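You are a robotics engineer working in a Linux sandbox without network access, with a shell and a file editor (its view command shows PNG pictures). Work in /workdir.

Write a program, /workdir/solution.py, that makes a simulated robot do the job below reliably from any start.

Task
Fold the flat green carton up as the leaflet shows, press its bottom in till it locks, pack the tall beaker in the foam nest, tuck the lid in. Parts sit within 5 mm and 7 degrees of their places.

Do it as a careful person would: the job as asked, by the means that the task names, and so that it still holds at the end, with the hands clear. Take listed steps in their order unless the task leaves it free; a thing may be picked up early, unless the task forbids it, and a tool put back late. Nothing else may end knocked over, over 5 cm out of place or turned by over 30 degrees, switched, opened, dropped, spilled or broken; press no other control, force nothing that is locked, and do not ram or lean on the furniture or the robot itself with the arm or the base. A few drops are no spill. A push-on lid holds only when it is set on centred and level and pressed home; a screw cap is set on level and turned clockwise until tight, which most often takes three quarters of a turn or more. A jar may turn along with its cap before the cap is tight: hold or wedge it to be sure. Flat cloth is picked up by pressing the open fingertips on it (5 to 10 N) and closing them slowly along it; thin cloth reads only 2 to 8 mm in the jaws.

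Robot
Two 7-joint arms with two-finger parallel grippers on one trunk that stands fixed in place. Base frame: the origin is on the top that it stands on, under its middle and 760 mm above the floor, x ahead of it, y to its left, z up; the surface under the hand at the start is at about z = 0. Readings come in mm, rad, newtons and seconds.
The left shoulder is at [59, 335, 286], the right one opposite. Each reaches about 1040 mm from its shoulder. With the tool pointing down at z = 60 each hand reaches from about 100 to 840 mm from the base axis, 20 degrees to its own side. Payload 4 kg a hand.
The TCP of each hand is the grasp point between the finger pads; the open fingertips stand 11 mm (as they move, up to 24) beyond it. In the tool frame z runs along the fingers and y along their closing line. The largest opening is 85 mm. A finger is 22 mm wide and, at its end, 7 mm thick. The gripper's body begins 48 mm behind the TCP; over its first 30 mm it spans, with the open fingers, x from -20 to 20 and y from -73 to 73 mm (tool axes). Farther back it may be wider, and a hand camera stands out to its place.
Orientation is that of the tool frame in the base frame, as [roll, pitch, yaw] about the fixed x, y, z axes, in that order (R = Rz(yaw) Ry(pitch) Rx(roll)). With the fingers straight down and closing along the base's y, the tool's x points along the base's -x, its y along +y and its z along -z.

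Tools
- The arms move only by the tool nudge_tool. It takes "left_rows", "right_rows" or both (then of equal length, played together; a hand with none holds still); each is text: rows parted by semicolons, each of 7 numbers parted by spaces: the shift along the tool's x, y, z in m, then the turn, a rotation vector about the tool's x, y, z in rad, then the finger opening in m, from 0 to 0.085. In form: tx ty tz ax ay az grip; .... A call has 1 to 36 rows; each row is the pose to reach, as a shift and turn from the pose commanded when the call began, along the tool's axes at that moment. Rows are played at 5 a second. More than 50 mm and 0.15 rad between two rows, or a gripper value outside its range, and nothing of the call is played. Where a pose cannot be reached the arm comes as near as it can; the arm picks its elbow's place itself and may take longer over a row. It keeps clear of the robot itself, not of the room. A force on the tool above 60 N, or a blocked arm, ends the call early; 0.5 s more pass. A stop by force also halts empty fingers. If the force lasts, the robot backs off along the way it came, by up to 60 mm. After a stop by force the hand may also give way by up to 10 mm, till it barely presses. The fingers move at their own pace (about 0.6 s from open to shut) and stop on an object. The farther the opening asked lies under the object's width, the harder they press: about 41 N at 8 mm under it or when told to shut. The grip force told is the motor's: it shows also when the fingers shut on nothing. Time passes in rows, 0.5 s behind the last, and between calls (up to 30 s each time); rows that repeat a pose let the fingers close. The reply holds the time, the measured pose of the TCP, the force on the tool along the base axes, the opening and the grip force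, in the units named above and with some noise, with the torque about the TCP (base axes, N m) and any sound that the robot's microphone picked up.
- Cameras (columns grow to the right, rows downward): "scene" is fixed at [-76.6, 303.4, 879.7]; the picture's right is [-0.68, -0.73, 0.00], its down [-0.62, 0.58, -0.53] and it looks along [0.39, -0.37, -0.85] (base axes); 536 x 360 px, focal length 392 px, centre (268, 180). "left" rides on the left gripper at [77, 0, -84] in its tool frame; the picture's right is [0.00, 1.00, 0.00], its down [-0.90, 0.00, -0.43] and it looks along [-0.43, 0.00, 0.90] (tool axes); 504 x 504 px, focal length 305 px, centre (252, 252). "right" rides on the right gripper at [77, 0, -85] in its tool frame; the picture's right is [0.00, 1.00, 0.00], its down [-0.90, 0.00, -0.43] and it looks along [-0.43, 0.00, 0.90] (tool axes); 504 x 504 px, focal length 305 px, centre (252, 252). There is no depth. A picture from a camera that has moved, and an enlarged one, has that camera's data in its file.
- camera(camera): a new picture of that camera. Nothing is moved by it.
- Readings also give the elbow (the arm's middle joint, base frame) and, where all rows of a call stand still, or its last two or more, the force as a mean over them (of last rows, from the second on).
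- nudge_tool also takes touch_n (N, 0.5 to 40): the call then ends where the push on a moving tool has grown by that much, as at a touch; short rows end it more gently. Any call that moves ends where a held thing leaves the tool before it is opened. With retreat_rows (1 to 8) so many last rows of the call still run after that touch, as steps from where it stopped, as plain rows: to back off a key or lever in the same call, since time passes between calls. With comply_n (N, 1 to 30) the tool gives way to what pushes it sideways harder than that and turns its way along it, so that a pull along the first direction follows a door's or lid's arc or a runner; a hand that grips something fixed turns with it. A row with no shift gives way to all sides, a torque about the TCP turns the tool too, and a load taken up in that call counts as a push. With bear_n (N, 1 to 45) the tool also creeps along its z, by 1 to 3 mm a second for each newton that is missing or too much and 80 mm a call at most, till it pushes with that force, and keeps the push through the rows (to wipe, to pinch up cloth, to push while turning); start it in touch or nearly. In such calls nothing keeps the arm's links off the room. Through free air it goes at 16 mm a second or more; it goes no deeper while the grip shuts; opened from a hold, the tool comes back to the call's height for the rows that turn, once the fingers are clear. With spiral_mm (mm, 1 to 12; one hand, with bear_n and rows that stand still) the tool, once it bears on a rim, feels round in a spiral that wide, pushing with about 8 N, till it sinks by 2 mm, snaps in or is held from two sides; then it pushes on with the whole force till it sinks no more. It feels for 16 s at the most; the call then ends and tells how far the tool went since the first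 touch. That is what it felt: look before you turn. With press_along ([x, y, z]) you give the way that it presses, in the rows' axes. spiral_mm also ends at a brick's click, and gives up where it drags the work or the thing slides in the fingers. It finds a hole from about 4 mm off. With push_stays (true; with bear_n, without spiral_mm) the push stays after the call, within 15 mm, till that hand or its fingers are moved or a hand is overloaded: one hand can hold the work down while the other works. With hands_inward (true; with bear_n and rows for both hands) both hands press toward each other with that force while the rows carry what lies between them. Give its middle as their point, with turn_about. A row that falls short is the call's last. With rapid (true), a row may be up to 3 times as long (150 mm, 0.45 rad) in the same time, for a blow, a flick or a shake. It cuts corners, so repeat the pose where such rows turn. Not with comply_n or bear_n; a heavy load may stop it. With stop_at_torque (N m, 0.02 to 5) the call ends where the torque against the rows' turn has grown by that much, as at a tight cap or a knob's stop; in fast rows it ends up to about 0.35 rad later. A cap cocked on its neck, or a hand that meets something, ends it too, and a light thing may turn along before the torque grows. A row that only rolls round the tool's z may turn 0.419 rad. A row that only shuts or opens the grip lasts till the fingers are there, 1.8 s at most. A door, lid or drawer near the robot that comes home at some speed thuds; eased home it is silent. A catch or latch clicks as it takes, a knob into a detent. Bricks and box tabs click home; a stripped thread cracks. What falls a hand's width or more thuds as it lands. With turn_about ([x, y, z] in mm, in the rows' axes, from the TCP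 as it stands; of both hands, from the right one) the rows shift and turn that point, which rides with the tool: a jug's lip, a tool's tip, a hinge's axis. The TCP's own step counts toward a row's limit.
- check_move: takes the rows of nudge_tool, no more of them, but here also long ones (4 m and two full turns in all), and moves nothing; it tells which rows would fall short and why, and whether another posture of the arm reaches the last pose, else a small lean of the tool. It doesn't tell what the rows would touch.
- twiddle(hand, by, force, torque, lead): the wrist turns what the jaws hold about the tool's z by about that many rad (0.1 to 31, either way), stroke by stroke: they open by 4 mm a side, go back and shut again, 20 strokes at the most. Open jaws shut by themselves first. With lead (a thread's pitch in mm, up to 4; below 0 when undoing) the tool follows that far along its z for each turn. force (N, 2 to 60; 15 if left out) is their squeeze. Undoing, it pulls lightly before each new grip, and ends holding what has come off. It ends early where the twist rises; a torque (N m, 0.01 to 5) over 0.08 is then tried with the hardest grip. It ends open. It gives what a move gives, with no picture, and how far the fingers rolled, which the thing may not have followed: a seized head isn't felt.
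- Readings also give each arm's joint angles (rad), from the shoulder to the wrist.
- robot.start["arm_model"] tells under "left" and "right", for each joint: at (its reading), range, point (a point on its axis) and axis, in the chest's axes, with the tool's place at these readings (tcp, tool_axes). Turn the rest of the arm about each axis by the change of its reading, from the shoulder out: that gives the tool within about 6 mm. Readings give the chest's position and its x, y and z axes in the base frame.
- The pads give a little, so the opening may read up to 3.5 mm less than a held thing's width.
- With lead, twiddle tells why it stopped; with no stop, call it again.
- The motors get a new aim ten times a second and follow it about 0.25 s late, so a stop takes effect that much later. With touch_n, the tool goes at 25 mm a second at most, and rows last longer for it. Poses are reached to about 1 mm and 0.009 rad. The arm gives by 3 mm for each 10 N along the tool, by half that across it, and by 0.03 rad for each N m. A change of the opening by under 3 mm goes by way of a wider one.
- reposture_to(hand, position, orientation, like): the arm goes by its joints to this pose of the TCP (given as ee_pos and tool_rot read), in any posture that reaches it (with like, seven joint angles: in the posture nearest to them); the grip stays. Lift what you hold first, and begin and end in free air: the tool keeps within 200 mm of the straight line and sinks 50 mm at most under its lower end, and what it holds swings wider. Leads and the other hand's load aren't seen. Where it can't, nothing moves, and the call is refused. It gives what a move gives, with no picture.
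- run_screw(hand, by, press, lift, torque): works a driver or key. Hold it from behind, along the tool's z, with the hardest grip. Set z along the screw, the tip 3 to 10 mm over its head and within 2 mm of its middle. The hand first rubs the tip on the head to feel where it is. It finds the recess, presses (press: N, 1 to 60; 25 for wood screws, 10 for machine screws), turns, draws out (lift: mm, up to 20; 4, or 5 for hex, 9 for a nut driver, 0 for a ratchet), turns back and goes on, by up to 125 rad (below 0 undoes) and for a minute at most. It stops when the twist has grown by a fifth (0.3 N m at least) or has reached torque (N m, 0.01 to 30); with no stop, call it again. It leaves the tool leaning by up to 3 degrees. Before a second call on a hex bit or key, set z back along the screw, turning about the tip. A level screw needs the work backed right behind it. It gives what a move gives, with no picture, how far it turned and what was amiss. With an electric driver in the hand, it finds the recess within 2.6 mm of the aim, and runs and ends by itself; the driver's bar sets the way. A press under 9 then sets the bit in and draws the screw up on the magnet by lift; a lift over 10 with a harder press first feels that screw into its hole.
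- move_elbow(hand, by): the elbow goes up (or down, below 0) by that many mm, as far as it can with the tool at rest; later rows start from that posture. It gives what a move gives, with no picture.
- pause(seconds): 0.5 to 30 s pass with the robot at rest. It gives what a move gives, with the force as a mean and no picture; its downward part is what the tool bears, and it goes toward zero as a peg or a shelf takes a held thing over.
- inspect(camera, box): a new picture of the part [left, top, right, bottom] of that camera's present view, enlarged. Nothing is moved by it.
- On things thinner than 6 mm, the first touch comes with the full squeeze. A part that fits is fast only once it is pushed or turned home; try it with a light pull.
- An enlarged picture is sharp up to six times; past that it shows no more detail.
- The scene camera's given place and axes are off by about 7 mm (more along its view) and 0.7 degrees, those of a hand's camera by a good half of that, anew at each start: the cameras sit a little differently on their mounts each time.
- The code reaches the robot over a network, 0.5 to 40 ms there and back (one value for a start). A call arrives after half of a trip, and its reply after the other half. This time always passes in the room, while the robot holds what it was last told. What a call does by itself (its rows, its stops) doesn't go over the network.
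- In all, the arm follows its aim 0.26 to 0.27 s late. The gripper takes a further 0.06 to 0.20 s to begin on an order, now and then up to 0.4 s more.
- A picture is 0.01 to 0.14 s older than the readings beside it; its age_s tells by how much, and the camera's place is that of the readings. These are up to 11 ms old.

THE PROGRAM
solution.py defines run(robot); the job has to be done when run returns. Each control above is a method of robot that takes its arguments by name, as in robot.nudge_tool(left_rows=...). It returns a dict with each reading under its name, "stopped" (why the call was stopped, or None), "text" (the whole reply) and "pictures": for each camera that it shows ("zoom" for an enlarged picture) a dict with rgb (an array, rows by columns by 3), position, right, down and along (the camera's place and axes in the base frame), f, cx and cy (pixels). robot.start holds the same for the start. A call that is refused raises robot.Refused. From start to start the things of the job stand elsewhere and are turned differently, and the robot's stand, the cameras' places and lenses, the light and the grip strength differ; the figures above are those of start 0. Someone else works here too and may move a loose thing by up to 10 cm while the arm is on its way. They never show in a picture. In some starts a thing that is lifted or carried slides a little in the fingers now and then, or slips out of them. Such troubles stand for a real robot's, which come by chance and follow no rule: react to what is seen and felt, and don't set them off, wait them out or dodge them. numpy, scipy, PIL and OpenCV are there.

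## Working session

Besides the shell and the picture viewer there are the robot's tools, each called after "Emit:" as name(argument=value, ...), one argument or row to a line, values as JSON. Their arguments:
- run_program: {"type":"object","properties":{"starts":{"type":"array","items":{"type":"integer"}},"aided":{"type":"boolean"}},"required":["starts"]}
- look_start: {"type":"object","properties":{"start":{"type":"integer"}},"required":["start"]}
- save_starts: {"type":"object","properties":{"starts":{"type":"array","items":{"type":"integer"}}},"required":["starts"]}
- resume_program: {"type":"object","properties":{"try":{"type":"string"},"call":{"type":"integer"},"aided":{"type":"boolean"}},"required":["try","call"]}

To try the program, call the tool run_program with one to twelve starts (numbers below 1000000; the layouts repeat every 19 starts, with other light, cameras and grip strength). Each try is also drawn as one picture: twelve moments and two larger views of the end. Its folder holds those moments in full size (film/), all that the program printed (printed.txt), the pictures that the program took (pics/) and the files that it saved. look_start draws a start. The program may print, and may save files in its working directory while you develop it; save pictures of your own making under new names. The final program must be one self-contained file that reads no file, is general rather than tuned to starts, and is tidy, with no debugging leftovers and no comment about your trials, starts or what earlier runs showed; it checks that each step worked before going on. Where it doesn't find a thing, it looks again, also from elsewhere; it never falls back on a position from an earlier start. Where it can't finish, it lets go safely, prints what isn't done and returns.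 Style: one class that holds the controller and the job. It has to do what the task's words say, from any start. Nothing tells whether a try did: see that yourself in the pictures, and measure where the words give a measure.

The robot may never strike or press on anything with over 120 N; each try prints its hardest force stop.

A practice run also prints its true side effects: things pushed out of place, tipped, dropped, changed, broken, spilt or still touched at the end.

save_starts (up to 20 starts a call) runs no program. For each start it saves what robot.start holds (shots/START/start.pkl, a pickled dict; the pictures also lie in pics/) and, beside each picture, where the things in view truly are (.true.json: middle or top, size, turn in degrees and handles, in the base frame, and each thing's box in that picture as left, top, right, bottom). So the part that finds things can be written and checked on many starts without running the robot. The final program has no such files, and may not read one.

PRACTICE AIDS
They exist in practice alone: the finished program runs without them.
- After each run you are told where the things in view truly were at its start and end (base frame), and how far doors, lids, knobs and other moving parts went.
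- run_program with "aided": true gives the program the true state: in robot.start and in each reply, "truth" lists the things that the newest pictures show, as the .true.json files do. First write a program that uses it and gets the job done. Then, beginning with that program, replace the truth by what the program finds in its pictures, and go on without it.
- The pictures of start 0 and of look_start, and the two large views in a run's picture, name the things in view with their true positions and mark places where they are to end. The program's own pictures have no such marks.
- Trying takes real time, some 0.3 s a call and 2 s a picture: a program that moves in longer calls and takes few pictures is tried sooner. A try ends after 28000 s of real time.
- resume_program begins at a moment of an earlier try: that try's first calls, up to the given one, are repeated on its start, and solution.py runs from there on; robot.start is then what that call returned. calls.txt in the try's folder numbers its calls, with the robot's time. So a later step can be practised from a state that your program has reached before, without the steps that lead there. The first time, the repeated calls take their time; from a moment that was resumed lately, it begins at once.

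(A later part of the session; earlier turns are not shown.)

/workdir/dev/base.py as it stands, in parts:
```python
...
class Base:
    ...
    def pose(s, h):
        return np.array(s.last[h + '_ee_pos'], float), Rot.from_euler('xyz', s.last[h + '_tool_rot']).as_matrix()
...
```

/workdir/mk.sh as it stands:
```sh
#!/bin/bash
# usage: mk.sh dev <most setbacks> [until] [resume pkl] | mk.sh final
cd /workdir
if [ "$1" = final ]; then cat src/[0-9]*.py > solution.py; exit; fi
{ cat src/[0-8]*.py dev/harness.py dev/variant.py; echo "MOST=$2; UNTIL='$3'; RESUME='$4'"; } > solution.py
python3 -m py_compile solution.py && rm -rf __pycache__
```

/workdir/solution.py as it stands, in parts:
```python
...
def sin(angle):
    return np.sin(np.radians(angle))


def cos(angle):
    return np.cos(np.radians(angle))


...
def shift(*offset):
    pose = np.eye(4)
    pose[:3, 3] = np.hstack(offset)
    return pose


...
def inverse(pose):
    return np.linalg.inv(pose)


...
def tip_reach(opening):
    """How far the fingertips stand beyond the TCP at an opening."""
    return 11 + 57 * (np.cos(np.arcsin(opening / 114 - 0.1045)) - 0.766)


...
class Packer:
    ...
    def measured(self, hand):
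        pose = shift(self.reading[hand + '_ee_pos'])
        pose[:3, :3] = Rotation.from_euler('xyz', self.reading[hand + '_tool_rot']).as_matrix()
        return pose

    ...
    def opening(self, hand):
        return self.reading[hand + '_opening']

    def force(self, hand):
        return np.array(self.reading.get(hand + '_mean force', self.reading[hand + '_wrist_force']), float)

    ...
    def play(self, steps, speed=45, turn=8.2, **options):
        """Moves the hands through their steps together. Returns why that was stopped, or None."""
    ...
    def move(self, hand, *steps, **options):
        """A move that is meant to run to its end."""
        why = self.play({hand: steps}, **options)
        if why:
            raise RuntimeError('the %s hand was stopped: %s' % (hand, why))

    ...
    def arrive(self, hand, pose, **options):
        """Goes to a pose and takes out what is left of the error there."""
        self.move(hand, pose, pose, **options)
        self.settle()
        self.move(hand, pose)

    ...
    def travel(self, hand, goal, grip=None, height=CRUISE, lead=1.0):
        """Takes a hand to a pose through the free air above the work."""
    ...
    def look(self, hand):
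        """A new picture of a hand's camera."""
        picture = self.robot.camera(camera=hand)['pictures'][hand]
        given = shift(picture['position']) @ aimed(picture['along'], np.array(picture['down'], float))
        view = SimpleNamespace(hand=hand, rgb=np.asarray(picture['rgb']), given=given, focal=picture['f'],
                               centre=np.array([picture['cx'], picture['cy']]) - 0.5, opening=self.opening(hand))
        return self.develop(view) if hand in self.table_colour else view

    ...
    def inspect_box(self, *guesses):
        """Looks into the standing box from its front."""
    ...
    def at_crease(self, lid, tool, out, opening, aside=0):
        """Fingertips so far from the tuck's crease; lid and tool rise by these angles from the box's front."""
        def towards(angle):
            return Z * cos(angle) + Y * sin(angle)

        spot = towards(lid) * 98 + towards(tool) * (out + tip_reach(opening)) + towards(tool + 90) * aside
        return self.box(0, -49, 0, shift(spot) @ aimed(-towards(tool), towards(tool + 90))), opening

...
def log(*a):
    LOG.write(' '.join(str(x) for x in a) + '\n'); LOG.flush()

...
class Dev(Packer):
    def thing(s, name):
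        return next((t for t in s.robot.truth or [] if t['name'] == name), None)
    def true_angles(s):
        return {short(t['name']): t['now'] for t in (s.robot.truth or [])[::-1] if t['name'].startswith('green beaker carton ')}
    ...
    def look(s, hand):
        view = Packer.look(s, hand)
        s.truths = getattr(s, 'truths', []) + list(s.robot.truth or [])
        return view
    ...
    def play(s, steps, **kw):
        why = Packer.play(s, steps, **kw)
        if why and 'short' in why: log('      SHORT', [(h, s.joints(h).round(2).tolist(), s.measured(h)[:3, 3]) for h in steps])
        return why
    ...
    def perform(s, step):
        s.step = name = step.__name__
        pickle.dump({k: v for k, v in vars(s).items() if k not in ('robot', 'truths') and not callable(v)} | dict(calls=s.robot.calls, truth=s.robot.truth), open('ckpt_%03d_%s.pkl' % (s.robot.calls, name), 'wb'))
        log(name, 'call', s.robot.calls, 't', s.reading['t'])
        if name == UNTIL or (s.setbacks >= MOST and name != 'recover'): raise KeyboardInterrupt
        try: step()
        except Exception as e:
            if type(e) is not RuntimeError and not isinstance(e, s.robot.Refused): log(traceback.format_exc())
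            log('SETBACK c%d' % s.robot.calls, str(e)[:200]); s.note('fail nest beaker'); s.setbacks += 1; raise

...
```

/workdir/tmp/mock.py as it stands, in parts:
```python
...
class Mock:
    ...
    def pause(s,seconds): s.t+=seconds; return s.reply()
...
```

View /workdir/runs/063_start6006/film.png

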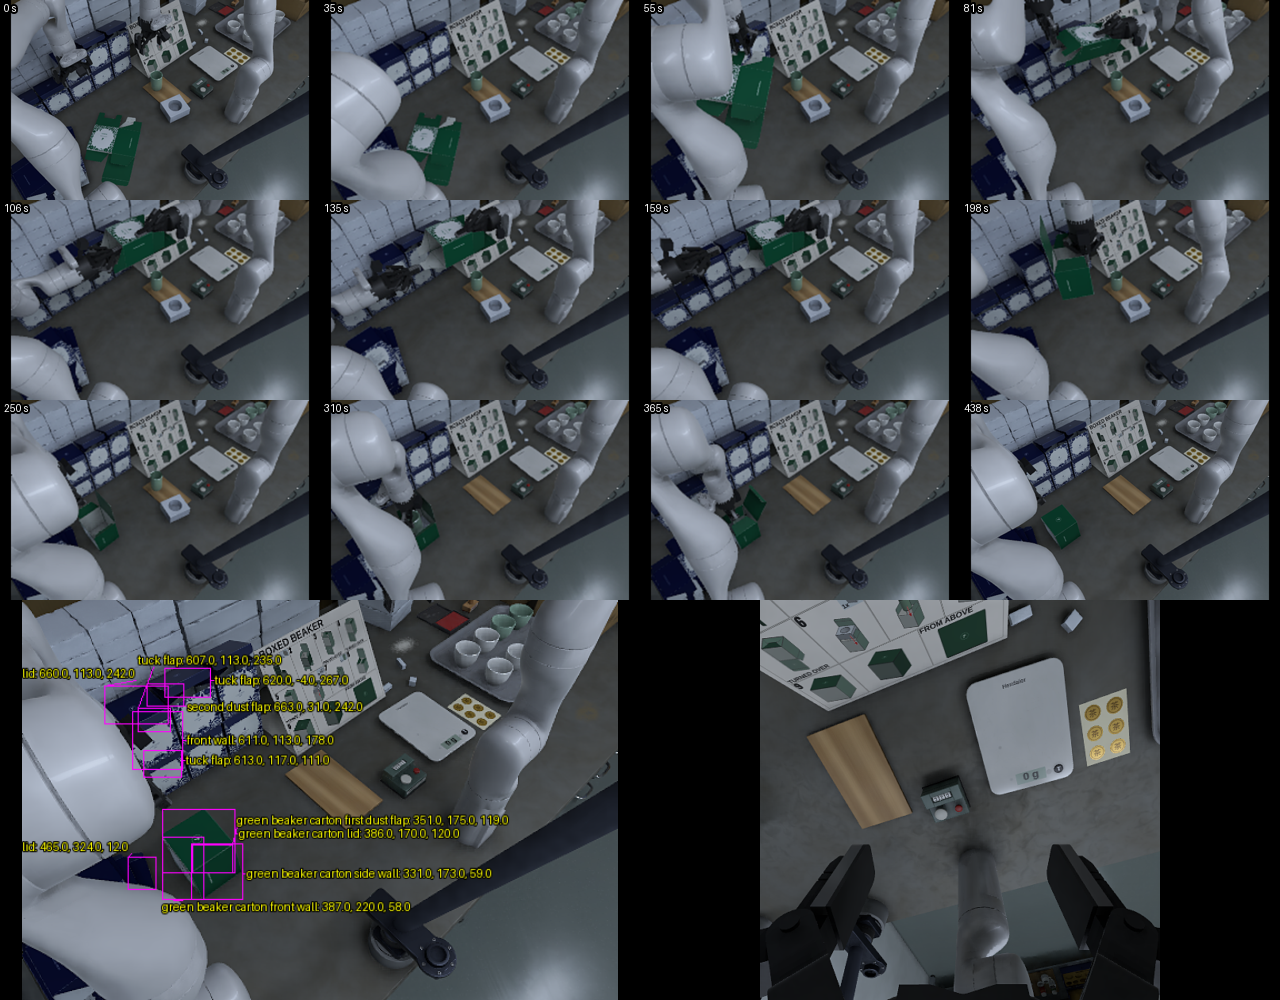

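```bash
cd /workdir; cat > dev/exp.py <<'EOF'

def probe(s, tag):
    s.look('left')
    a = s.true_angles(); b = s.thing('green beaker carton front wall')
    log('  P', tag, ' '.join('%s %.1f' % (k, a.get(k, -99)) for k in ('lid', 'tuck', 'dust1', 'dust2')), b and b['centre'], 'F', s.force('left'), s.opening('left'), (inverse(s.carton.pose) @ s.measured('left') - inverse(s.carton.pose) @ s.aim['left'])[:3, 3])
def close_lid(self):
    def claw(lid, opening, back=25):
        tool = np.clip(lid + 60, 70, 90)
        lean = max(0, tool - lid)
        return self.at_crease(lid, tool, -back * cos(lean), opening, back * sin(lean) - opening / 2)
    lid = 90 - self.carton.angles['lid']
    self.travel('left', shift(Z * 70) @ claw(lid + 8, 44)[0], 44, height=290)
    self.move('left', *(claw(angle, 44) for angle in np.linspace(lid + 8, 24, 11)), speed=15)
    probe(self, 'over')
    self.move('left', *[claw(20, 25)] * 2, speed=5)
    self.arrive('left', claw(16, 25)[0], speed=4)
    probe(self, 16)
    for a in (12, 10, 8):
        log(self.play({'left': [claw(a, 25)]}, speed=2, touch_n=3)); probe(self, a)
    log(self.play({'left': [claw(7.5, 25, 16)]}, speed=2, touch_n=3)); probe(self, 'fwd')
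    log(self.play({'left': [claw(-6, 25, 16)]}, speed=2, touch_n=6)); probe(self, 'home')
    self.reading = self.robot.pause(seconds=4)
    self.move('left', shift(Z * 80) @ self.aim['left'], speed=20)
    probe(self, 'up')
    self.inspect_box(dict(lid=89, tuck=90, dust1=89, dust2=89), dict(lid=72, tuck=80, dust1=75, dust2=75),
                     dict(lid=46, tuck=70, dust1=58, dust2=58))
Dev.close_lid = Dev.squeeze_tuck = close_lid
EOF
./mk.sh dev 1 '' 063_start6006/ckpt_207_squeeze_tuck.pkl; cat dev/exp.py >> solution.py
```

```text
(no output)
```

Emit:
resume_program(
  try="063_start6006",
  call=207,
  aided=true,
)

```text
start 6006: the program ran to its end; ended at 536 s after 129 calls; force stops 0; side effects: none; picture: runs/064_start6006/film.png
truly, at the start (base frame, mm): green beaker carton middle [291.0, 129.0, 0.0], turned 38.0 degrees; foam nest middle [257.0, -135.0, 32.0], turned 76.0 degrees; tall beaker middle [418.0, -169.0, 54.0], turned -132.0 degrees; tuck flap middle [607.0, 113.0, 235.0], turned to 63.0 degrees (shut 90.0, open 0.0); front wall middle [611.0, 113.0, 178.0], turned to 89.9 degrees (shut 0.0, open 90.0); lid middle [660.0, 113.0, 242.0], turned to 87.2 degrees (shut 90.0, open -15.0); other side wall middle [661.0, 167.0, 180.0], turned to 89.9 degrees (shut 0.0, open 90.0); tuck flap middle [613.0, 117.0, 111.0], turned to 58.0 degrees (shut 90.0, open 0.0); tuck flap middle [620.0, 235.0, 133.0], turned to 86.0 degrees (shut 90.0, open 0.0); notched bottom flap middle [641.0, 113.0, 122.0], turned to 89.9 degrees (shut 90.0, open 0.0); other side wall middle [666.0, 51.0, 179.0], turned to 89.9 degrees (shut 0.0, open 90.0); second dust flap middle [663.0, 31.0, 242.0], turned to 80.0 degrees (shut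 90.0, open 0.0); tuck flap middle [620.0, -4.0, 267.0], turned to 87.0 degrees (shut 90.0, open 0.0); front wall middle [616.0, -4.0, 178.0], turned to 89.9 degrees (shut 0.0, open 90.0); first dust flap middle [665.0, 199.0, 121.0], turned to 84.5 degrees (shut 90.0, open 0.0); tuck flap middle [622.0, -121.0, 270.0], turned to 78.0 degrees (shut 90.0, open 0.0)
truly, at the end (base frame, mm): foam nest middle [386.0, 167.0, 27.0], turned -2.0 degrees; tall beaker middle [384.0, 164.0, 61.0], turned -180.0 degrees; green beaker carton tuck flap middle [386.0, 202.0, 178.0], turned to 69.9 degrees (shut 90.0, open 0.0); green beaker carton lid middle [384.0, 157.0, 151.0], turned to 50.0 degrees (shut 90.0, open 0.0); green beaker carton first dust flap middle [347.0, 174.0, 128.0], turned to 62.2 degrees (shut 90.0, open 0.0); green beaker carton second dust flap middle [420.0, 169.0, 128.0], turned to 63.8 degrees (shut 90.0, open 0.0); tuck flap middle [607.0, 113.0, 235.0], turned to 63.0 degrees (shut 90.0, open 0.0); lid middle [660.0, 113.0, 242.0], turned to 87.2 degrees (shut 90.0, open -15.0); front wall middle [611.0, 113.0, 178.0], turned to 89.9 degrees (shut 0.0, open 90.0); green beaker carton front wall middle [385.0, 218.0, 58.0], turned to 89.0 degrees (shut 90.0, open 4.0); tuck flap middle [620.0, -4.0, 267.0], turned to 87.0 degrees (shut 90.0, open 0.0); tuck flap middle [620.0, 235.0, 133.0], turned to 86.0 degrees (shut 90.0, open 0.0); green beaker carton side wall middle [329.0, 171.0, 59.0], turned to 89.0 degrees (shut 90.0, open 4.0); green beaker carton other side wall middle [438.0, 166.0, 59.0], turned to 89.0 degrees (shut 90.0, open 4.0); other side wall middle [661.0, 167.0, 180.0], turned to 89.9 degrees (shut 0.0, open 90.0); boxed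 beaker leaflet middle [585.0, -353.0, 124.0], turned -90.0 degrees
truly, parts that move: tuck flap turns from 90 (shut) to 0 (open) degrees: 63 at the start, 63 to 63 on the way, 63 at the end; front wall turns from 0 (shut) to 90 (open) degrees: 89.9 at the start, 89.9 to 89.9 on the way, 89.9 at the end; lid turns from 90 (shut) to -15 (open) degrees: 87.2 at the start, 2.4 to 90.1 on the way, 87.2 at the end; other side wall turns from 0 (shut) to 90 (open) degrees: 89.9 at the start, 89.9 to 89.9 on the way, 89.9 at the end; tuck flap turns from 90 (shut) to 0 (open) degrees: 58 at the start, 58 to 58 on the way, 58 at the end; tuck flap turns from 90 (shut) to 0 (open) degrees: 86 at the start, 86 to 86 on the way, 86 at the end; notched bottom flap turns from 90 (shut) to 0 (open) degrees: 89.9 at the start, 3.5 to 89.9 on the way, 89.8 at the end; other side wall turns from 0 (shut) to 90 (open) degrees: 89.9 at the start, 89.9 to 89.9 on the way, 89.9 at the end
Not done: tuck the lid in.
```

```bash
cd /workdir; cut -c1-190 runs/064_start6006/log.txt | grep -v "^None"
```

```text
close_lid call 207 t 369.3
  P over lid 65.9 tuck 86.5 dust1 75.5 dust2 76.3 [386.0, 218.0, 58.0] F [ 1.  -0.5  0. ] 44.4 [ 0.4 -1.6  0.8]
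  P 16 lid 72.3 tuck 97.7 dust1 79.6 dust2 80.3 [386.0, 218.0, 58.0] F [-0.1 -0.6  0.7] 25.3 [ 0.2 -0.1 -0. ]
  P 12 lid 76.7 tuck 99.2 dust1 82.3 dust2 82.7 [386.0, 218.0, 58.0] F [ 0.4  0.2 -1.6] 25.3 [ 1.  -0.5 -0.2]
  P 10 lid 78.4 tuck 95.6 dust1 83.2 dust2 83.6 [386.0, 218.0, 58.0] F [ 0.2 -0.9  0.3] 25.3 [1.3 0.1 0.2]
  P 8 lid 80.2 tuck 94.8 dust1 84.3 dust2 84.6 [386.0, 218.0, 58.0] F [ 0.7  0.3 -0.4] 25.3 [0.6 0.2 0.4]
  P fwd lid 81.0 tuck 86.4 dust1 84.7 dust2 85.0 [386.0, 218.0, 58.0] F [-0.4  0.9 -0.5] 25.3 [ 0.6 -0.  -0.1]
stopped in row 10 (left hand): the force on the tool changed by as much as was asked; the commanded pose now lies on the row's line, as far along as the tool got
  P home lid 90.0 tuck 62.9 dust1 89.8 dust2 89.8 [386.0, 218.0, 58.0] F [-0.2 -0.2  1.3] 25.3 [0. 0. 0.]
  P up lid 49.6 tuck 69.9 dust1 61.7 dust2 63.5 [386.0, 218.0, 58.0] F [ 0.2 -0.1  0.3] 25.3 [-1.   0.4  0.4]
    see c232 cart standing 0.50/17 0.93/94 0.94/97 moved [-1. -0. -1.] err [-1.2  0.9  0.2] [ 0. -0. -0.] dust1=62 dust2=65 lid=50 tuck=68
    after c232 t401 dust1=62 dust2=64 hook1=90 hook2=90 lid=50 notched=90 tongue=90 tube=89 tuck=70 ([382.0, 119.0, 60.0], 177.0, 90) F [ 0.1 -0.  -0.2] [ 0.1 -0.2 -0.2] op 85.2 84.5
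close_lid call 232 t 401.4
  P over lid 63.7 tuck 70.0 dust1 73.9 dust2 74.9 [386.0, 218.0, 58.0] F [-0.8 -0.5  0.3] 44.2 [-0.7  0.1 -1.4]
  P 16 lid 72.6 tuck 94.3 dust1 79.8 dust2 80.4 [386.0, 218.0, 58.0] F [0.6 0.3 0.4] 25.7 [ 0.2 -0.3  0.7]
  P 12 lid 76.8 tuck 95.8 dust1 82.3 dust2 82.8 [386.0, 218.0, 58.0] F [ 0.1 -0.5 -0.1] 25.7 [-0.  -0.8  0.6]
  P 10 lid 78.8 tuck 95.0 dust1 83.5 dust2 83.9 [386.0, 218.0, 58.0] F [ 0.9  0.7 -0.2] 25.7 [-0.4 -0.6  0.8]
  P 8 lid 80.8 tuck 92.1 dust1 84.6 dust2 84.9 [386.0, 218.0, 58.0] F [-0.1  0.6  0.9] 25.7 [ 0.1 -0.7  1.1]
  P fwd lid 80.7 tuck 86.4 dust1 84.6 dust2 84.9 [386.0, 218.0, 58.0] F [0.  0.6 0.7] 25.7 [ 0.3  0.1 -0. ]
stopped in row 9 (left hand): the force on the tool changed by as much as was asked; the commanded pose now lies on the row's line, as far along as the tool got
  P home lid 90.1 tuck 62.7 dust1 90.0 dust2 90.0 [386.0, 218.0, 58.0] F [-0.3  0.1  0.8] 25.7 [0. 0. 0.]
  P up lid 49.9 tuck 69.9 dust1 62.1 dust2 63.8 [386.0, 218.0, 58.0] F [-0.2  0.3  1.2] 25.7 [ 1.2  2.2 -2.2]
    see c257 cart standing 0.52/19 0.90/88 0.95/100 moved [ 0. -0. -0.] err [-0.9  0.8  0. ] [ 1. -0. -0.] dust1=62 dust2=65 lid=50 tuck=68
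    after c257 t433 dust1=62 dust2=64 hook1=90 hook2=90 lid=50 notched=90 tongue=90 tube=89 tuck=70 ([382.0, 119.0, 60.0], 177.0, 90) F [-0.  -0.4  0. ] [-0.2 -0.  -0.1] op 84.5 84.5
close_lid call 257 t 433.3
  P over lid 63.9 tuck 70.0 dust1 74.1 dust2 75.1 [386.0, 218.0, 58.0] F [-0.3 -0.6  0.8] 44.6 [ 0.8  0.5 -0.4]
  P 16 lid 72.1 tuck 94.9 dust1 79.5 dust2 80.1 [386.0, 218.0, 58.0] F [1.3 0.  0.4] 25.3 [0.1 0.3 0.3]
  P 12 lid 76.2 tuck 100.8 dust1 82.0 dust2 82.4 [386.0, 218.0, 58.0] F [ 0.4 -0.1  0.4] 25.3 [ 0.5 -0.4 -0.8]
      ELBOW 268 nudge_tool [206 453 661]
  P 10 lid 78.1 tuck 98.7 dust1 83.0 dust2 83.5 [386.0, 218.0, 58.0] F [-0.2 -0.2  0. ] 25.3 [ 0.8 -0.1 -0.1]
      ELBOW 270 nudge_tool [205 451 658]
  P 8 lid 80.1 tuck 96.5 dust1 84.2 dust2 84.6 [386.0, 218.0, 58.0] F [0.3 0.  0.7] 25.3 [2.  0.1 0.2]
      ELBOW 272 nudge_tool [202 459 661]
  P fwd lid 80.9 tuck 86.4 dust1 84.7 dust2 85.0 [386.0, 218.0, 58.0] F [ 0.1 -0.3  0.3] 25.3 [ 0.3 -0.  -0.3]
      ELBOW 274 nudge_tool [216 463 652]
stopped in row 10 (left hand): the force on the tool changed by as much as was asked; the commanded pose now lies on the row's line, as far along as the tool got
  P home lid 90.1 tuck 62.7 dust1 90.0 dust2 90.0 [386.0, 218.0, 58.0] F [-0.5 -0.2  1.3] 25.3 [0. 0. 0.]
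  P up lid 50.0 tuck 69.9 dust1 62.2 dust2 63.9 [386.0, 218.0, 58.0] F [ 0.3 -1.   0.8] 25.3 [-0.8 -1.   1.3]
    see c282 cart standing 0.50/17 0.95/99 0.95/98 moved [-0.  0. -0.] err [-1.   0.9 -0. ] [ 1.  0. -0.] dust1=63 dust2=66 lid=50 tuck=77(70)
    after c282 t465 dust1=62 dust2=64 hook1=90 hook2=90 lid=50 notched=90 tongue=90 tube=89 tuck=70 ([382.0, 119.0, 60.0], 177.0, 90) F [0.1 0.2 0.1] [0.2 0.  0.2] op 85.4 84.5
close_lid call 282 t 465.3
  P over lid 63.8 tuck 69.9 dust1 74.0 dust2 75.0 [386.0, 218.0, 58.0] F [0.1 0.2 0.4] 44.4 [-1.5  0.5 -0.8]
  P 16 lid 72.2 tuck 95.7 dust1 79.5 dust2 80.2 [386.0, 218.0, 58.0] F [-0.2 -0.4  0.2] 25.4 [ 0.3 -0.1  0.1]
      ELBOW 292 nudge_tool [211 467 652]
  P 12 lid 75.7 tuck 96.2 dust1 81.6 dust2 82.1 [386.0, 218.0, 58.0] F [1.1 0.5 0.4] 25.4 [0.9 0.6 0.3]
      ELBOW 294 nudge_tool [214 484 646]
  P 10 lid 78.2 tuck 96.5 dust1 83.1 dust2 83.5 [386.0, 218.0, 58.0] F [-0.1  0.2  0.1] 25.4 [ 1.2 -0.   0.4]
      ELBOW 296 nudge_tool [217 483 646]
  P 8 lid 80.0 tuck 96.4 dust1 84.2 dust2 84.5 [386.0, 218.0, 58.0] F [-0.6  0.6  0.1] 25.4 [0.8 0.1 0.1]
      ELBOW 298 nudge_tool [214 492 639]
  P fwd lid 81.1 tuck 86.4 dust1 84.8 dust2 85.1 [386.0, 218.0, 58.0] F [-0.4  0.1  0. ] 25.4 [-0.  -0.3  0.4]
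      ELBOW 300 nudge_tool [222 492 635]
stopped in row 10 (left hand): the force on the tool changed by as much as was asked; the commanded pose now lies on the row's line, as far along as the tool got
  P home lid 90.1 tuck 62.4 dust1 90.0 dust2 90.0 [386.0, 218.0, 58.0] F [-0.2  0.2  0.9] 25.4 [0. 0. 0.]
      ELBOW 304 nudge_tool [162 477 667]
  P up lid 50.0 tuck 69.9 dust1 62.2 dust2 63.9 [386.0, 218.0, 58.0] F [-0.7  0.9  0.3] 25.4 [ 0.6 -0.1 -0.5]
    see c308 cart standing 0.53/19 0.92/93 0.95/100 moved [ 0.  0. -0.] err [-0.7  0.9 -0.4] [ 1.  0. -0.] dust1=62 dust2=63 lid=50 tuck=68
    after c308 t498 dust1=62 dust2=64 hook1=90 hook2=90 lid=50 notched=90 tongue=90 tube=89 tuck=70 ([382.0, 119.0, 60.0], 177.0, 90) F [0.2 0.2 0. ] [-0.1  0.1 -0.3] op 84.8 84.5
close_lid call 308 t 498.5
  P over lid 64.2 tuck 70.0 dust1 74.3 dust2 75.2 [386.0, 218.0, 58.0] F [ 0.2 -0.1  0.8] 44.4 [0.4 0.5 0.3]
  P 16 lid 72.0 tuck 98.1 dust1 79.4 dust2 80.1 [386.0, 218.0, 58.0] F [-1.   0.1  0.2] 24.8 [-0.4  0.5  0.6]
      ELBOW 318 nudge_tool [203 452 662]
  P 12 lid 75.6 tuck 100.6 dust1 81.6 dust2 82.1 [385.0, 218.0, 58.0] F [0.3 0.9 1. ] 24.8 [ 1.3  0.5 -0. ]
      ELBOW 320 nudge_tool [207 464 656]
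  P 10 lid 78.4 tuck 100.6 dust1 83.2 dust2 83.7 [385.0, 218.0, 58.0] F [-0.5  0.1  0.4] 24.8 [ 0.8 -0.3  0.4]
      ELBOW 322 nudge_tool [211 463 657]
  P 8 lid 80.2 tuck 101.0 dust1 84.3 dust2 84.6 [385.0, 218.0, 58.0] F [-0.1  0.7  0.9] 24.8 [ 0.8  0.1 -0.3]
      ELBOW 324 nudge_tool [207 468 656]
  P fwd lid 81.1 tuck 86.4 dust1 84.8 dust2 85.1 [385.0, 218.0, 58.0] F [-0.6  0.3  0. ] 24.8 [-0.  -0.2  0.3]
      ELBOW 326 nudge_tool [220 470 649]
stopped in row 10 (left hand): the force on the tool changed by as much as was asked; the commanded pose now lies on the row's line, as far along as the tool got
  P home lid 90.0 tuck 62.8 dust1 89.8 dust2 89.8 [385.0, 218.0, 58.0] F [-0.  -0.2  0.9] 24.8 [0. 0. 0.]
      ELBOW 330 nudge_tool [154 450 678]
  P up lid 50.0 tuck 69.9 dust1 62.2 dust2 63.8 [385.0, 218.0, 58.0] F [ 0.5 -0.7 -1.2] 24.5 [ 0.4 -0.9  0.5]
    see c334 cart standing 0.52/18 0.94/97 0.94/97 moved [ 1. -0.  0.] err [-0.2  0.9 -0.2] [ 1.  0. -0.] dust1=62 dust2=64 lid=50 tuck=68
    after c334 t532 dust1=62 dust2=64 hook1=90 hook2=90 lid=50 notched=90 tongue=90 tube=89 tuck=70 ([382.0, 119.0, 60.0], 177.0, 90) F [-0.2 -0.1 -0.1] [-0.1  0.1  0.1] op 85.6 84.5
recover call 334 t 532.1
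    after c336 t536 dust1=62 dust2=64 lid=50 tube=89 tuck=70 ([382.0, 119.0, 60.0], 177.0, 90) F [1.2 0.5 0. ] [ 0.4 -0.8 -0.4] op 85.6 84.5
    end nest beaker c336 t536 dust1=62 dust2=64 lid=50 tube=89 tuck=70 ([382.0, 119.0, 60.0], 177.0, 90) F [1.2 0.5 0. ] [ 0.4 -0.8 -0.4] op 85.6 84.5 ('nest', [386.0, 167.0, 27.0], 2) ('bea
UNFINISHED 535.9
```

```bash
cd /workdir
python3 - <<'EOF'
p='/workdir/dev/exp.py'; s=open(p).read()
s=s.replace("back=25","back=26").replace("for a in (12, 10, 8):","for a in (9, 6, 4.3):").replace("claw(7.5, 25, 16)","claw(4.3, 25, 16)").replace("Dev.close_lid =","    raise KeyboardInterrupt\nDev.close_lid =")
open(p,'w').write(s)
EOF
./mk.sh dev 1 '' 063_start6006/ckpt_207_squeeze_tuck.pkl; cat dev/exp.py >> solution.py
```

```text
(no output)
```

Emit:
resume_program(
  try="063_start6006",
  call=207,
  aided=true,
)

```text
start 6006: the program ran to its end; ended at 418 s after 27 calls; force stops 0; side effects: none; picture: runs/065_start6006/film.png
truly, at the start (base frame, mm): green beaker carton middle [291.0, 129.0, 0.0], turned 38.0 degrees; foam nest middle [257.0, -135.0, 32.0], turned 76.0 degrees; tall beaker middle [418.0, -169.0, 54.0], turned -132.0 degrees; tuck flap middle [607.0, 113.0, 235.0], turned to 63.0 degrees (shut 90.0, open 0.0); front wall middle [611.0, 113.0, 178.0], turned to 89.9 degrees (shut 0.0, open 90.0); lid middle [660.0, 113.0, 242.0], turned to 87.2 degrees (shut 90.0, open -15.0); other side wall middle [661.0, 167.0, 180.0], turned to 89.9 degrees (shut 0.0, open 90.0); tuck flap middle [613.0, 117.0, 111.0], turned to 58.0 degrees (shut 90.0, open 0.0); tuck flap middle [620.0, 235.0, 133.0], turned to 86.0 degrees (shut 90.0, open 0.0); notched bottom flap middle [641.0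, 113.0, 122.0], turned to 89.9 degrees (shut 90.0, open 0.0); other side wall middle [666.0, 51.0, 179.0], turned to 89.9 degrees (shut 0.0, open 90.0); second dust flap middle [663.0, 31.0, 242.0], turned to 80.0 degrees (shut 90.0, open 0.0); tuck flap middle [620.0, -4.0, 267.0], turned to 87.0 degrees (shut 90.0, open 0.0); front wall middle [616.0, -4.0, 178.0], turned to 89.9 degrees (shut 0.0, open 90.0); first dust flap middle [665.0, 199.0, 121.0], turned to 84.5 degrees (shut 90.0, open 0.0); tuck flap middle [622.0, -121.0, 270.0], turned to 78.0 degrees (shut 90.0, open 0.0)
truly, at the end (base frame, mm): green beaker carton lid middle [385.0, 168.0, 120.0], turned to 90.1 degrees (shut 90.0, open 0.0); green beaker carton first dust flap middle [350.0, 173.0, 119.0], turned to 90.0 degrees (shut 90.0, open 0.0); green beaker carton tuck flap middle [387.0, 217.0, 110.0], turned to 89.4 degrees (shut 90.0, open 0.0); tuck flap middle [607.0, 113.0, 235.0], turned to 63.0 degrees (shut 90.0, open 0.0); green beaker carton front wall middle [386.0, 218.0, 58.0], turned to 89.3 degrees (shut 90.0, open 4.0); green beaker carton side wall middle [329.0, 171.0, 59.0], turned to 89.3 degrees (shut 90.0, open 4.0); front wall middle [611.0, 113.0, 178.0], turned to 89.9 degrees (shut 0.0, open 90.0); lid middle [660.0, 113.0, 242.0], turned to 87.2 degrees (shut 90.0, open -15.0); tuck flap middle [620.0, -4.0, 267.0], turned to 87.0 degrees (shut 90.0, open 0.0); green beaker carton notched bottom flap middle [384.0, 189.0, 3.0], turned to 89.8 degrees (shut 90.0, open 0.0); tuck flap middle [613.0, 117.0, 111.0], turned to 58.0 degrees (shut 90.0, open 0.0); gift carton blank middle [400.0, 375.0, 38.0], turned -90.0 degrees; second dust flap middle [663.0,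 31.0, 242.0], turned to 80.0 degrees (shut 90.0, open 0.0); notched bottom flap middle [641.0, 113.0, 122.0], turned to 89.9 degrees (shut 90.0, open 0.0); lid middle [465.0, 324.0, 12.0], turned to 2.4 degrees (shut 90.0, open -15.0); gift carton blank middle [360.0, 354.0, 15.0], turned -106.0 degrees
truly, parts that move: tuck flap turns from 90 (shut) to 0 (open) degrees: 63 at the start, 63 to 63 on the way, 63 at the end; front wall turns from 0 (shut) to 90 (open) degrees: 89.9 at the start, 89.9 to 89.9 on the way, 89.9 at the end; lid turns from 90 (shut) to -15 (open) degrees: 87.2 at the start, 2.4 to 87.2 on the way, 87.2 at the end; other side wall turns from 0 (shut) to 90 (open) degrees: 89.9 at the start, 89.9 to 89.9 on the way, 89.9 at the end; tuck flap turns from 90 (shut) to 0 (open) degrees: 58 at the start, 58 to 58 on the way, 58 at the end; tuck flap turns from 90 (shut) to 0 (open) degrees: 86 at the start, 86 to 86 on the way, 86 at the end; notched bottom flap turns from 90 (shut) to 0 (open) degrees: 89.9 at the start, 89.9 to 89.9 on the way, 89.9 at the end; other side wall turns from 0 (shut) to 90 (open) degrees: 89.9 at the start, 89.9 to 89.9 on the way, 89.9 at the end
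```

```bash
cd /workdir; cut -c1-170 runs/065_start6006/log.txt | grep -v "^None\|ELBOW"
```

```text
close_lid call 207 t 369.3
  P over lid 66.1 tuck 86.5 dust1 75.6 dust2 76.5 [386.0, 218.0, 58.0] F [ 0.2  0.4 -0.4] 44.7 [ 0.3 -1.6  1. ]
  P 16 lid 72.5 tuck 100.0 dust1 79.7 dust2 80.3 [386.0, 218.0, 58.0] F [0.1 0.4 0. ] 25.1 [-0.4 -0.2  0.3]
  P 9 lid 79.2 tuck 99.7 dust1 83.7 dust2 84.1 [386.0, 218.0, 58.0] F [ 0.5 -0.1 -1.5] 25.1 [ 0.2 -0.1  0.7]
  P 6 lid 82.3 tuck 96.6 dust1 85.5 dust2 85.7 [386.0, 218.0, 58.0] F [0.6 0.  0.8] 25.1 [ 0.7 -0.1  0.8]
  P 4.3 lid 83.6 tuck 96.9 dust1 86.2 dust2 86.4 [386.0, 218.0, 58.0] F [1.1 0.8 0.5] 25.1 [1.  0.2 0.3]
  P fwd lid 84.2 tuck 93.9 dust1 86.6 dust2 86.7 [386.0, 218.0, 58.0] F [-0.2  0.7 -0.3] 25.1 [ 0.2 -0.5 -0.3]
stopped in row 8 (left hand): the force on the tool changed by as much as was asked; the commanded pose now lies on the row's line, as far along as the tool got
  P home lid 90.1 tuck 89.4 dust1 90.0 dust2 90.0 [386.0, 218.0, 58.0] F [-0.5 -0.2  1.3] 25.1 [0. 0. 0.]
  P up lid 90.1 tuck 89.4 dust1 90.0 dust2 90.0 [386.0, 218.0, 58.0] F [-0.6 -0.7 -0.6] 25.1 [-0.2  0.2  0.8]
    see c232 cart standing 0.91/57 0.90/56 0.85/52 moved [ 1.  0. -1.] err [ 0.9  0.9 -0.6] [ 0.  1. -0.] dust1=89 dust2=89 lid=87 tuck=90
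    closed c232 t401 dust1=90 dust2=90 hook2=90 lid=90 notched=90 tube=89 tuck=89 ([382.0, 119.0, 60.0], 177.0, 90) F [-0.   0.1 -0.1] [-0.  -0.1  0.3] op 85.3 84.7
    end nest beaker c234 t418 dust1=90 dust2=90 lid=90 notched=90 tube=89 tuck=89 ([382.0, 119.0, 60.0], 177.0, 90) F [-0.  -0.1  0. ] [-0.   0.   0.1] op 85.3 84.7 ('nes
FINISHED 417.5
```

```bash
cd /workdir; sed -i 's/back=26/back=29.5/' dev/exp.py; ./mk.sh dev 1 '' 063_start6006/ckpt_207_squeeze_tuck.pkl; cat dev/exp.py >> solution.py
```

```text
(no output)
```

Emit:
resume_program(
  try="063_start6006",
  call=207,
  aided=true,
)

```text
start 6006: the program ran to its end; ended at 404 s after 27 calls; force stops 0; side effects: none; picture: runs/066_start6006/film.png
truly, at the start (base frame, mm): green beaker carton middle [291.0, 129.0, 0.0], turned 38.0 degrees; foam nest middle [257.0, -135.0, 32.0], turned 76.0 degrees; tall beaker middle [418.0, -169.0, 54.0], turned -132.0 degrees; tuck flap middle [607.0, 113.0, 235.0], turned to 63.0 degrees (shut 90.0, open 0.0); front wall middle [611.0, 113.0, 178.0], turned to 89.9 degrees (shut 0.0, open 90.0); lid middle [660.0, 113.0, 242.0], turned to 87.2 degrees (shut 90.0, open -15.0); other side wall middle [661.0, 167.0, 180.0], turned to 89.9 degrees (shut 0.0, open 90.0); tuck flap middle [613.0, 117.0, 111.0], turned to 58.0 degrees (shut 90.0, open 0.0); tuck flap middle [620.0, 235.0, 133.0], turned to 86.0 degrees (shut 90.0, open 0.0); notched bottom flap middle [641.0, 113.0, 122.0], turned to 89.9 degrees (shut 90.0, open 0.0); other side wall middle [666.0, 51.0, 179.0], turned to 89.9 degrees (shut 0.0, open 90.0); second dust flap middle [663.0, 31.0, 242.0], turned to 80.0 degrees (shut 90.0, open 0.0); tuck flap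 middle [620.0, -4.0, 267.0], turned to 87.0 degrees (shut 90.0, open 0.0); front wall middle [616.0, -4.0, 178.0], turned to 89.9 degrees (shut 0.0, open 90.0); first dust flap middle [665.0, 199.0, 121.0], turned to 84.5 degrees (shut 90.0, open 0.0); tuck flap middle [622.0, -121.0, 270.0], turned to 78.0 degrees (shut 90.0, open 0.0)
truly, at the end (base frame, mm): foam nest middle [385.0, 171.0, 27.0], turned -1.0 degrees; tall beaker middle [384.0, 168.0, 61.0], turned -180.0 degrees; green beaker carton tuck flap middle [386.0, 205.0, 173.0], turned to 86.8 degrees (shut 90.0, open 0.0); green beaker carton lid middle [384.0, 160.0, 150.0], turned to 52.1 degrees (shut 90.0, open 0.0); green beaker carton first dust flap middle [347.0, 176.0, 127.0], turned to 64.3 degrees (shut 90.0, open 0.0); green beaker carton second dust flap middle [420.0, 172.0, 127.0], turned to 65.9 degrees (shut 90.0, open 0.0); tuck flap middle [607.0, 113.0, 235.0], turned to 63.0 degrees (shut 90.0, open 0.0); green beaker carton front wall middle [385.0, 220.0, 58.0], turned to 89.0 degrees (shut 90.0, open 4.0); green beaker carton side wall middle [329.0, 174.0, 59.0], turned to 89.0 degrees (shut 90.0, open 4.0); green beaker carton other side wall middle [438.0, 168.0, 59.0], turned to 89.0 degrees (shut 90.0, open 4.0); front wall middle [611.0, 113.0, 178.0], turned to 89.9 degrees (shut 0.0, open 90.0); lid middle [660.0, 113.0, 242.0], turned to 87.2 degrees (shut 90.0, open -15.0); tuck flap middle [620.0, -4.0, 267.0], turned to 87.0 degrees (shut 90.0, open 0.0); tuck flap middle [613.0, 117.0, 111.0], turned to 58.0 degrees (shut 90.0, open 0.0); gift carton blank middle [400.0, 375.0, 38.0], turned -90.0 degrees; second dust flap middle [663.0, 31.0, 242.0], turned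 to 80.0 degrees (shut 90.0, open 0.0)
truly, parts that move: tuck flap turns from 90 (shut) to 0 (open) degrees: 63 at the start, 63 to 63 on the way, 63 at the end; front wall turns from 0 (shut) to 90 (open) degrees: 89.9 at the start, 89.9 to 89.9 on the way, 89.9 at the end; lid turns from 90 (shut) to -15 (open) degrees: 87.2 at the start, 2.4 to 87.2 on the way, 87.2 at the end; other side wall turns from 0 (shut) to 90 (open) degrees: 89.9 at the start, 89.9 to 89.9 on the way, 89.9 at the end; tuck flap turns from 90 (shut) to 0 (open) degrees: 58 at the start, 58 to 58 on the way, 58 at the end; tuck flap turns from 90 (shut) to 0 (open) degrees: 86 at the start, 86 to 86 on the way, 86 at the end; notched bottom flap turns from 90 (shut) to 0 (open) degrees: 89.9 at the start, 89.9 to 89.9 on the way, 89.9 at the end; other side wall turns from 0 (shut) to 90 (open) degrees: 89.9 at the start, 89.9 to 89.9 on the way, 89.9 at the end
```

```bash
cd /workdir; cut -c1-120 runs/066_start6006/log.txt | grep -v "^None\|ELBOW"
```

```text
close_lid call 207 t 369.3
  P over lid 66.2 tuck 86.5 dust1 75.6 dust2 76.5 [386.0, 218.0, 58.0] F [ 0.1  0.8 -0.1] 44.7 [ 0.4 -1.7  1.2]
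  P 16 lid 72.2 tuck 115.0 dust1 79.6 dust2 80.2 [386.0, 218.0, 58.0] F [-0.6 -0.3 -0.2] 25.1 [-0.1  0.  -0.1]
  P 9 lid 79.5 tuck 114.6 dust1 89.9 dust2 89.9 [386.0, 218.0, 58.0] F [-0.1 -0.9  1.1] 25.1 [ 0.5 -0.3  0.3]
  P 6 lid 81.1 tuck 114.7 dust1 100.6 dust2 103.9 [386.0, 218.0, 58.0] F [ 0.4 -0.7  3.8] 25.3 [0.2 0.9 0.5]
stopped in row 2 (left hand): the force on the tool changed by as much as was asked; the commanded pose now lies on the 
  P 4.3 lid 81.0 tuck 117.2 dust1 99.3 dust2 102.1 [386.0, 218.0, 58.0] F [0.5 0.1 2.6] 24.9 [0. 0. 0.]
stopped in row 6 (left hand): the force on the tool changed by as much as was asked; the commanded pose now lies on the 
  P fwd lid 81.4 tuck 120.7 dust1 100.0 dust2 103.4 [385.0, 222.0, 58.0] F [-0.6 -1.3  2.9] 25.6 [0. 0. 0.]
stopped in row 4 (left hand): the force on the tool changed by as much as was asked; the commanded pose now lies on the 
  P home lid 81.9 tuck 129.4 dust1 98.1 dust2 100.7 [385.0, 221.0, 58.0] F [-0.6 -1.2  2.3] 25.6 [0. 0. 0.]
  P up lid 52.1 tuck 86.8 dust1 64.3 dust2 65.9 [385.0, 220.0, 58.0] F [ 0.4 -0.3  0.5] 25.3 [-0.5 -1.   1.5]
    see c234 cart standing 0.53/19 0.92/91 0.93/94 moved [ 1. -0.  2.] err [-0.3  0.8  0.5] [ 0.  0. -0.] dust1=64 dust2
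    end nest beaker c234 t404 dust1=64 dust2=66 hook2=90 lid=52 notched=90 tube=89 tuck=87 ([382.0, 121.0, 60.0], 177.0,
UNFINISHED 403.5
```

```bash
cd /workdir
for d in runs/063_*; do sed -n '/^fold_dust_flaps/,/^squeeze/p' $d/log.txt | grep -o "err \[[^]]*\] \[[^]]*\]" | tr '\n' ' '; done; echo
cat > dev/exp.py <<'EOF'

def probe(s, tag):
    s.look('left')
    a = s.true_angles(); b = s.thing('green beaker carton front wall')
    log('  P', tag, ' '.join('%.1f' % a.get(k, -99) for k in ('lid', 'tuck', 'dust1', 'dust2')), b and b['centre'][1], 'F', s.force('left')[1:], (inverse(s.carton.pose) @ s.measured('left') - inverse(s.carton.pose) @ s.aim['left'])[1:3, 3])
def close_lid(self):
    def claw(lid, back, opening=25):
        tool = np.clip(lid + 60, 70, 90)
        lean = max(0, tool - lid)
        return self.at_crease(lid, tool, -back * cos(lean), opening, back * sin(lean) - opening / 2)
    lid = 90 - self.carton.angles['lid']
    self.travel('left', shift(Z * 70) @ claw(lid + 8, 25, 44)[0], 44, height=290)
    self.move('left', *(claw(angle, 25, 44) for angle in np.linspace(lid + 8, 24, 11)), speed=15)
    for off in OFFS:
        base = self.carton.pose.copy()
        self.carton.pose = base @ shift(0, off[1], -off[0])
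        log('off', off)
        self.move('left', *[claw(18, 24.5)] * 2, speed=5)
        self.arrive('left', claw(12, 24.5)[0], speed=4)
        probe(self, 12)
        why = self.play({'left': [claw(9.7, 25.1), claw(7.5, 27.7), claw(5.5, 27.5)]}, speed=1, touch_n=3); probe(self, (why or '')[:17])
        self.move('left', claw(14, 24), claw(24, 25, 44), speed=5)
        self.carton.pose = base
    raise KeyboardInterrupt
Dev.close_lid = Dev.squeeze_tuck = close_lid
OFFS = [(0, 0), (-1.5, 0), (-2.5, 0), (0, 1.2), (0, -1.2), (1.5, 0), (2.5, 0)]
EOF
./mk.sh dev 1 '' 063_start6006/ckpt_207_squeeze_tuck.pkl; cat dev/exp.py >> solution.py
```

```text
err [-0.7  0.9  0.8] [ 0.  0. -0.] err [-0.1  0.9  0.3] [ 0.  0. -0.] err [ 0.4  0.3 -0.5] [ 0.  0. -0.] err [-0.1  0.4  0.4] [ 0. -0. -0.] err [-1.   0.4  1.3] [ 0. -0.  0.] err [-0.5  0.5 -0. ] [ 0.  0. -0.] err [ 0.9  0.4 -0.6] [ 0.  0. -0.] err [-0.3  0.7  1.2] [ 0. -0. -0.] 
```

Emit:
resume_program(
  try="063_start6006",
  call=207,
  aided=true,
)

```text
start 6006: the program ran to its end; ended at 440 s after 59 calls; force stops 0; side effects: beaker carton lid is still touched; picture: runs/067_start6006/film.png
truly, at the start (base frame, mm): green beaker carton middle [291.0, 129.0, 0.0], turned 38.0 degrees; foam nest middle [257.0, -135.0, 32.0], turned 76.0 degrees; tall beaker middle [418.0, -169.0, 54.0], turned -132.0 degrees; tuck flap middle [607.0, 113.0, 235.0], turned to 63.0 degrees (shut 90.0, open 0.0); front wall middle [611.0, 113.0, 178.0], turned to 89.9 degrees (shut 0.0, open 90.0); lid middle [660.0, 113.0, 242.0], turned to 87.2 degrees (shut 90.0, open -15.0); other side wall middle [661.0, 167.0, 180.0], turned to 89.9 degrees (shut 0.0, open 90.0); tuck flap middle [613.0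, 117.0, 111.0], turned to 58.0 degrees (shut 90.0, open 0.0); tuck flap middle [620.0, 235.0, 133.0], turned to 86.0 degrees (shut 90.0, open 0.0); notched bottom flap middle [641.0, 113.0, 122.0], turned to 89.9 degrees (shut 90.0, open 0.0); other side wall middle [666.0, 51.0, 179.0], turned to 89.9 degrees (shut 0.0, open 90.0); second dust flap middle [663.0, 31.0, 242.0], turned to 80.0 degrees (shut 90.0, open 0.0); tuck flap middle [620.0, -4.0, 267.0], turned to 87.0 degrees (shut 90.0, open 0.0); front wall middle [616.0, -4.0, 178.0], turned to 89.9 degrees (shut 0.0, open 90.0); first dust flap middle [665.0, 199.0, 121.0], turned to 84.5 degrees (shut 90.0, open 0.0); tuck flap middle [622.0, -121.0, 270.0], turned to 78.0 degrees (shut 90.0, open 0.0)
truly, at the end (base frame, mm): foam nest middle [386.0, 163.0, 27.0], turned -1.0 degrees; green beaker carton tuck flap middle [387.0, 208.0, 153.0], turned to 86.5 degrees (shut 90.0, open 0.0); green beaker carton lid middle [385.0, 159.0, 140.0], turned to 65.0 degrees (shut 90.0, open 0.0); green beaker carton second dust flap middle [419.0, 165.0, 124.0], turned to 75.8 degrees (shut 90.0, open 0.0); green beaker carton first dust flap middle [349.0, 169.0, 124.0], turned to 74.8 degrees (shut 90.0, open 0.0); green beaker carton front wall middle [385.0, 214.0, 58.0], turned to 89.0 degrees (shut 90.0, open 4.0); green beaker carton other side wall middle [439.0, 162.0, 59.0], turned to 89.0 degrees (shut 90.0, open 4.0); green beaker carton side wall middle [330.0, 166.0, 59.0], turned to 89.0 degrees (shut 90.0, open 4.0); green beaker carton notched bottom flap middle [384.0, 184.0, 3.0], turned to 89.8 degrees (shut 90.0, open 0.0); green beaker carton second hooked bottom flap middle [419.0,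 146.0, 2.0], turned to 89.8 degrees (shut 90.0, open 0.0); second hooked bottom flap middle [323.0, 353.0, 38.0], turned to 3.6 degrees (shut 90.0, open 0.0); lid middle [465.0, 324.0, 12.0], turned to 2.4 degrees (shut 90.0, open -15.0); gift carton blank middle [400.0, 375.0, 38.0], turned -90.0 degrees; gift carton blank middle [373.0, 368.0, 30.0], turned -98.0 degrees; gift carton blank middle [387.0, 373.0, 33.0], turned -93.0 degrees; gift carton blank middle [360.0, 354.0, 15.0], turned -106.0 degrees
truly, parts that move: tuck flap turns from 90 (shut) to 0 (open) degrees: 63 at the start, 63 to 63 on the way, 63 at the end; front wall turns from 0 (shut) to 90 (open) degrees: 89.9 at the start, 89.9 to 89.9 on the way, 89.9 at the end; lid turns from 90 (shut) to -15 (open) degrees: 87.2 at the start, 2.4 to 87.2 on the way, 2.4 at the end; other side wall turns from 0 (shut) to 90 (open) degrees: 89.9 at the start, 89.9 to 89.9 on the way, 89.9 at the end; tuck flap turns from 90 (shut) to 0 (open) degrees: 58 at the start, 58 to 58 on the way, 58 at the end; tuck flap turns from 90 (shut) to 0 (open) degrees: 86 at the start, 86 to 86 on the way, 86 at the end; notched bottom flap turns from 90 (shut) to 0 (open) degrees: 89.9 at the start, 89.9 to 89.9 on the way, 89.9 at the end; other side wall turns from 0 (shut) to 90 (open) degrees: 89.9 at the start, 89.9 to 89.9 on the way, 89.9 at the end
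```

```bash
cd /workdir; cut -c1-120 runs/067_start6006/log.txt | grep -v "^None\|ELBOW"
```

```text
close_lid call 207 t 369.3
off (0, 0)
  P 12 76.2 97.6 82.0 82.4 218.0 F [-0.4  0. ] [-0.2 -0.2]
  P  82.4 103.4 85.5 85.8 217.0 F [0.3 0.8] [ 0.5 -0.7]
off (-1.5, 0)
  P 12 77.0 86.4 82.4 82.9 217.0 F [0.8 0.5] [-0.1  0.7]
  P  83.2 87.6 86.0 86.2 217.0 F [0.7 1. ] [-0.4  0.6]
off (-2.5, 0)
  P 12 77.0 86.3 82.4 82.9 217.0 F [0.1 0.4] [-0.3 -0.6]
  P  83.2 86.5 86.0 86.2 217.0 F [0.1 0. ] [-0.5  0.3]
off (0, 1.2)
  P 12 76.1 90.8 81.9 82.4 217.0 F [-0.4  0.1] [-0.8 -1. ]
  P  82.0 97.5 85.3 85.6 216.0 F [-0.4  0.6] [-0.3 -0.3]
off (0, -1.2)
  P 12 77.9 88.4 83.0 83.4 216.0 F [0.8 1. ] [-0.3 -0.2]
  P stopped in row 8  81.1 89.4 84.8 85.1 216.0 F [-0.1  0.4] [0. 0.]
off (1.5, 0)
  P 12 77.0 93.4 82.4 82.9 216.0 F [0.2 0.6] [-0.6  0.2]
  P  82.7 103.3 85.7 86.0 216.0 F [ 0.7 -0.2] [ 0.3 -0. ]
off (2.5, 0)
  P 12 76.6 95.6 82.2 82.7 216.0 F [0.7 0.4] [-0.1 -0.1]
  P  82.8 98.1 85.8 86.0 214.0 F [-0.3 -0.4] [ 0.3 -0.1]
    end nest beaker c266 t440 dust1=75 dust2=76 hook2=90 lid=65 notched=90 tube=89 tuck=86 ([383.0, 114.0, 60.0], 177.0,
UNFINISHED 440.4
```

```bash
cd /workdir
cat > dev/exp.py <<'EOF'

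def probe(s, tag):
    s.look('left')
    a = s.true_angles(); b = s.thing('green beaker carton front wall')
    log('  P', tag, ' '.join('%.1f' % a.get(k, -99) for k in ('lid', 'tuck', 'dust1', 'dust2')), b and b['centre'][1], 'F', s.force('left')[1:])
def close_lid(self):
    def claw(lid, back, opening):
        tool = np.clip(lid + 60, 70, 90)
        lean = max(0, tool - lid)
        return self.at_crease(lid, tool, -back * cos(lean), opening, back * sin(lean) - opening / 2)
    for off in OFFS:
        lid = 90 - self.carton.angles['lid']
        base = self.carton.pose.copy()
        self.carton.pose = base @ shift(0, off[1], -off[0])
        log('off', off)
        self.travel('left', shift(Z * 70) @ claw(lid + 8, 28.4, 44)[0], 44, height=290)
        self.move('left', *(claw(angle, 28.4, 44) for angle in np.linspace(lid + 8, 24, 11)), speed=15)
        self.move('left', *[claw(18, 28.4, 30)] * 2, speed=5)
        self.arrive('left', claw(12, 28.4, 30)[0], speed=4)
        self.arrive('left', claw(9.4, 28.4, 30)[0], speed=2)
        probe(self, 'pre ')
        self.move('left', 23, 23)
        probe(self, 'shut')
        why = self.play({'left': [shift(-3.2 * Z) @ self.aim['left']]}, speed=1, touch_n=3); probe(self, (why or 'down')[:17])
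        pose = self.aim['left']
        self.move('left', *((pose @ shift(0, -more / 2, tip_reach(23) - tip_reach(23 + more)), 23 + more) for more in (4, 8, 12, 16)))
        why = self.play({'left': [shift(-3 * Z) @ self.aim['left']]}, speed=1, touch_n=3); probe(self, (why or 'open')[:17])
        self.move('left', shift(Z * 80) @ self.aim['left'], speed=20)
        self.carton.pose = base
        self.inspect_box(dict(lid=89, tuck=90, dust1=89, dust2=89), dict(lid=72, tuck=80, dust1=75, dust2=75), dict(lid=46, tuck=80, dust1=58, dust2=58))
        if self.carton.angles['lid'] > 70: break
    raise KeyboardInterrupt
Dev.close_lid = Dev.squeeze_tuck = close_lid
OFFS = [(0, 0), (2, 0), (0, 1.2), (0, -1.2), (3, 0), (-2, 0)]
EOF
./mk.sh dev 1 '' 063_start6006/ckpt_207_squeeze_tuck.pkl; cat dev/exp.py >> solution.py
```

```text
(no output)
```

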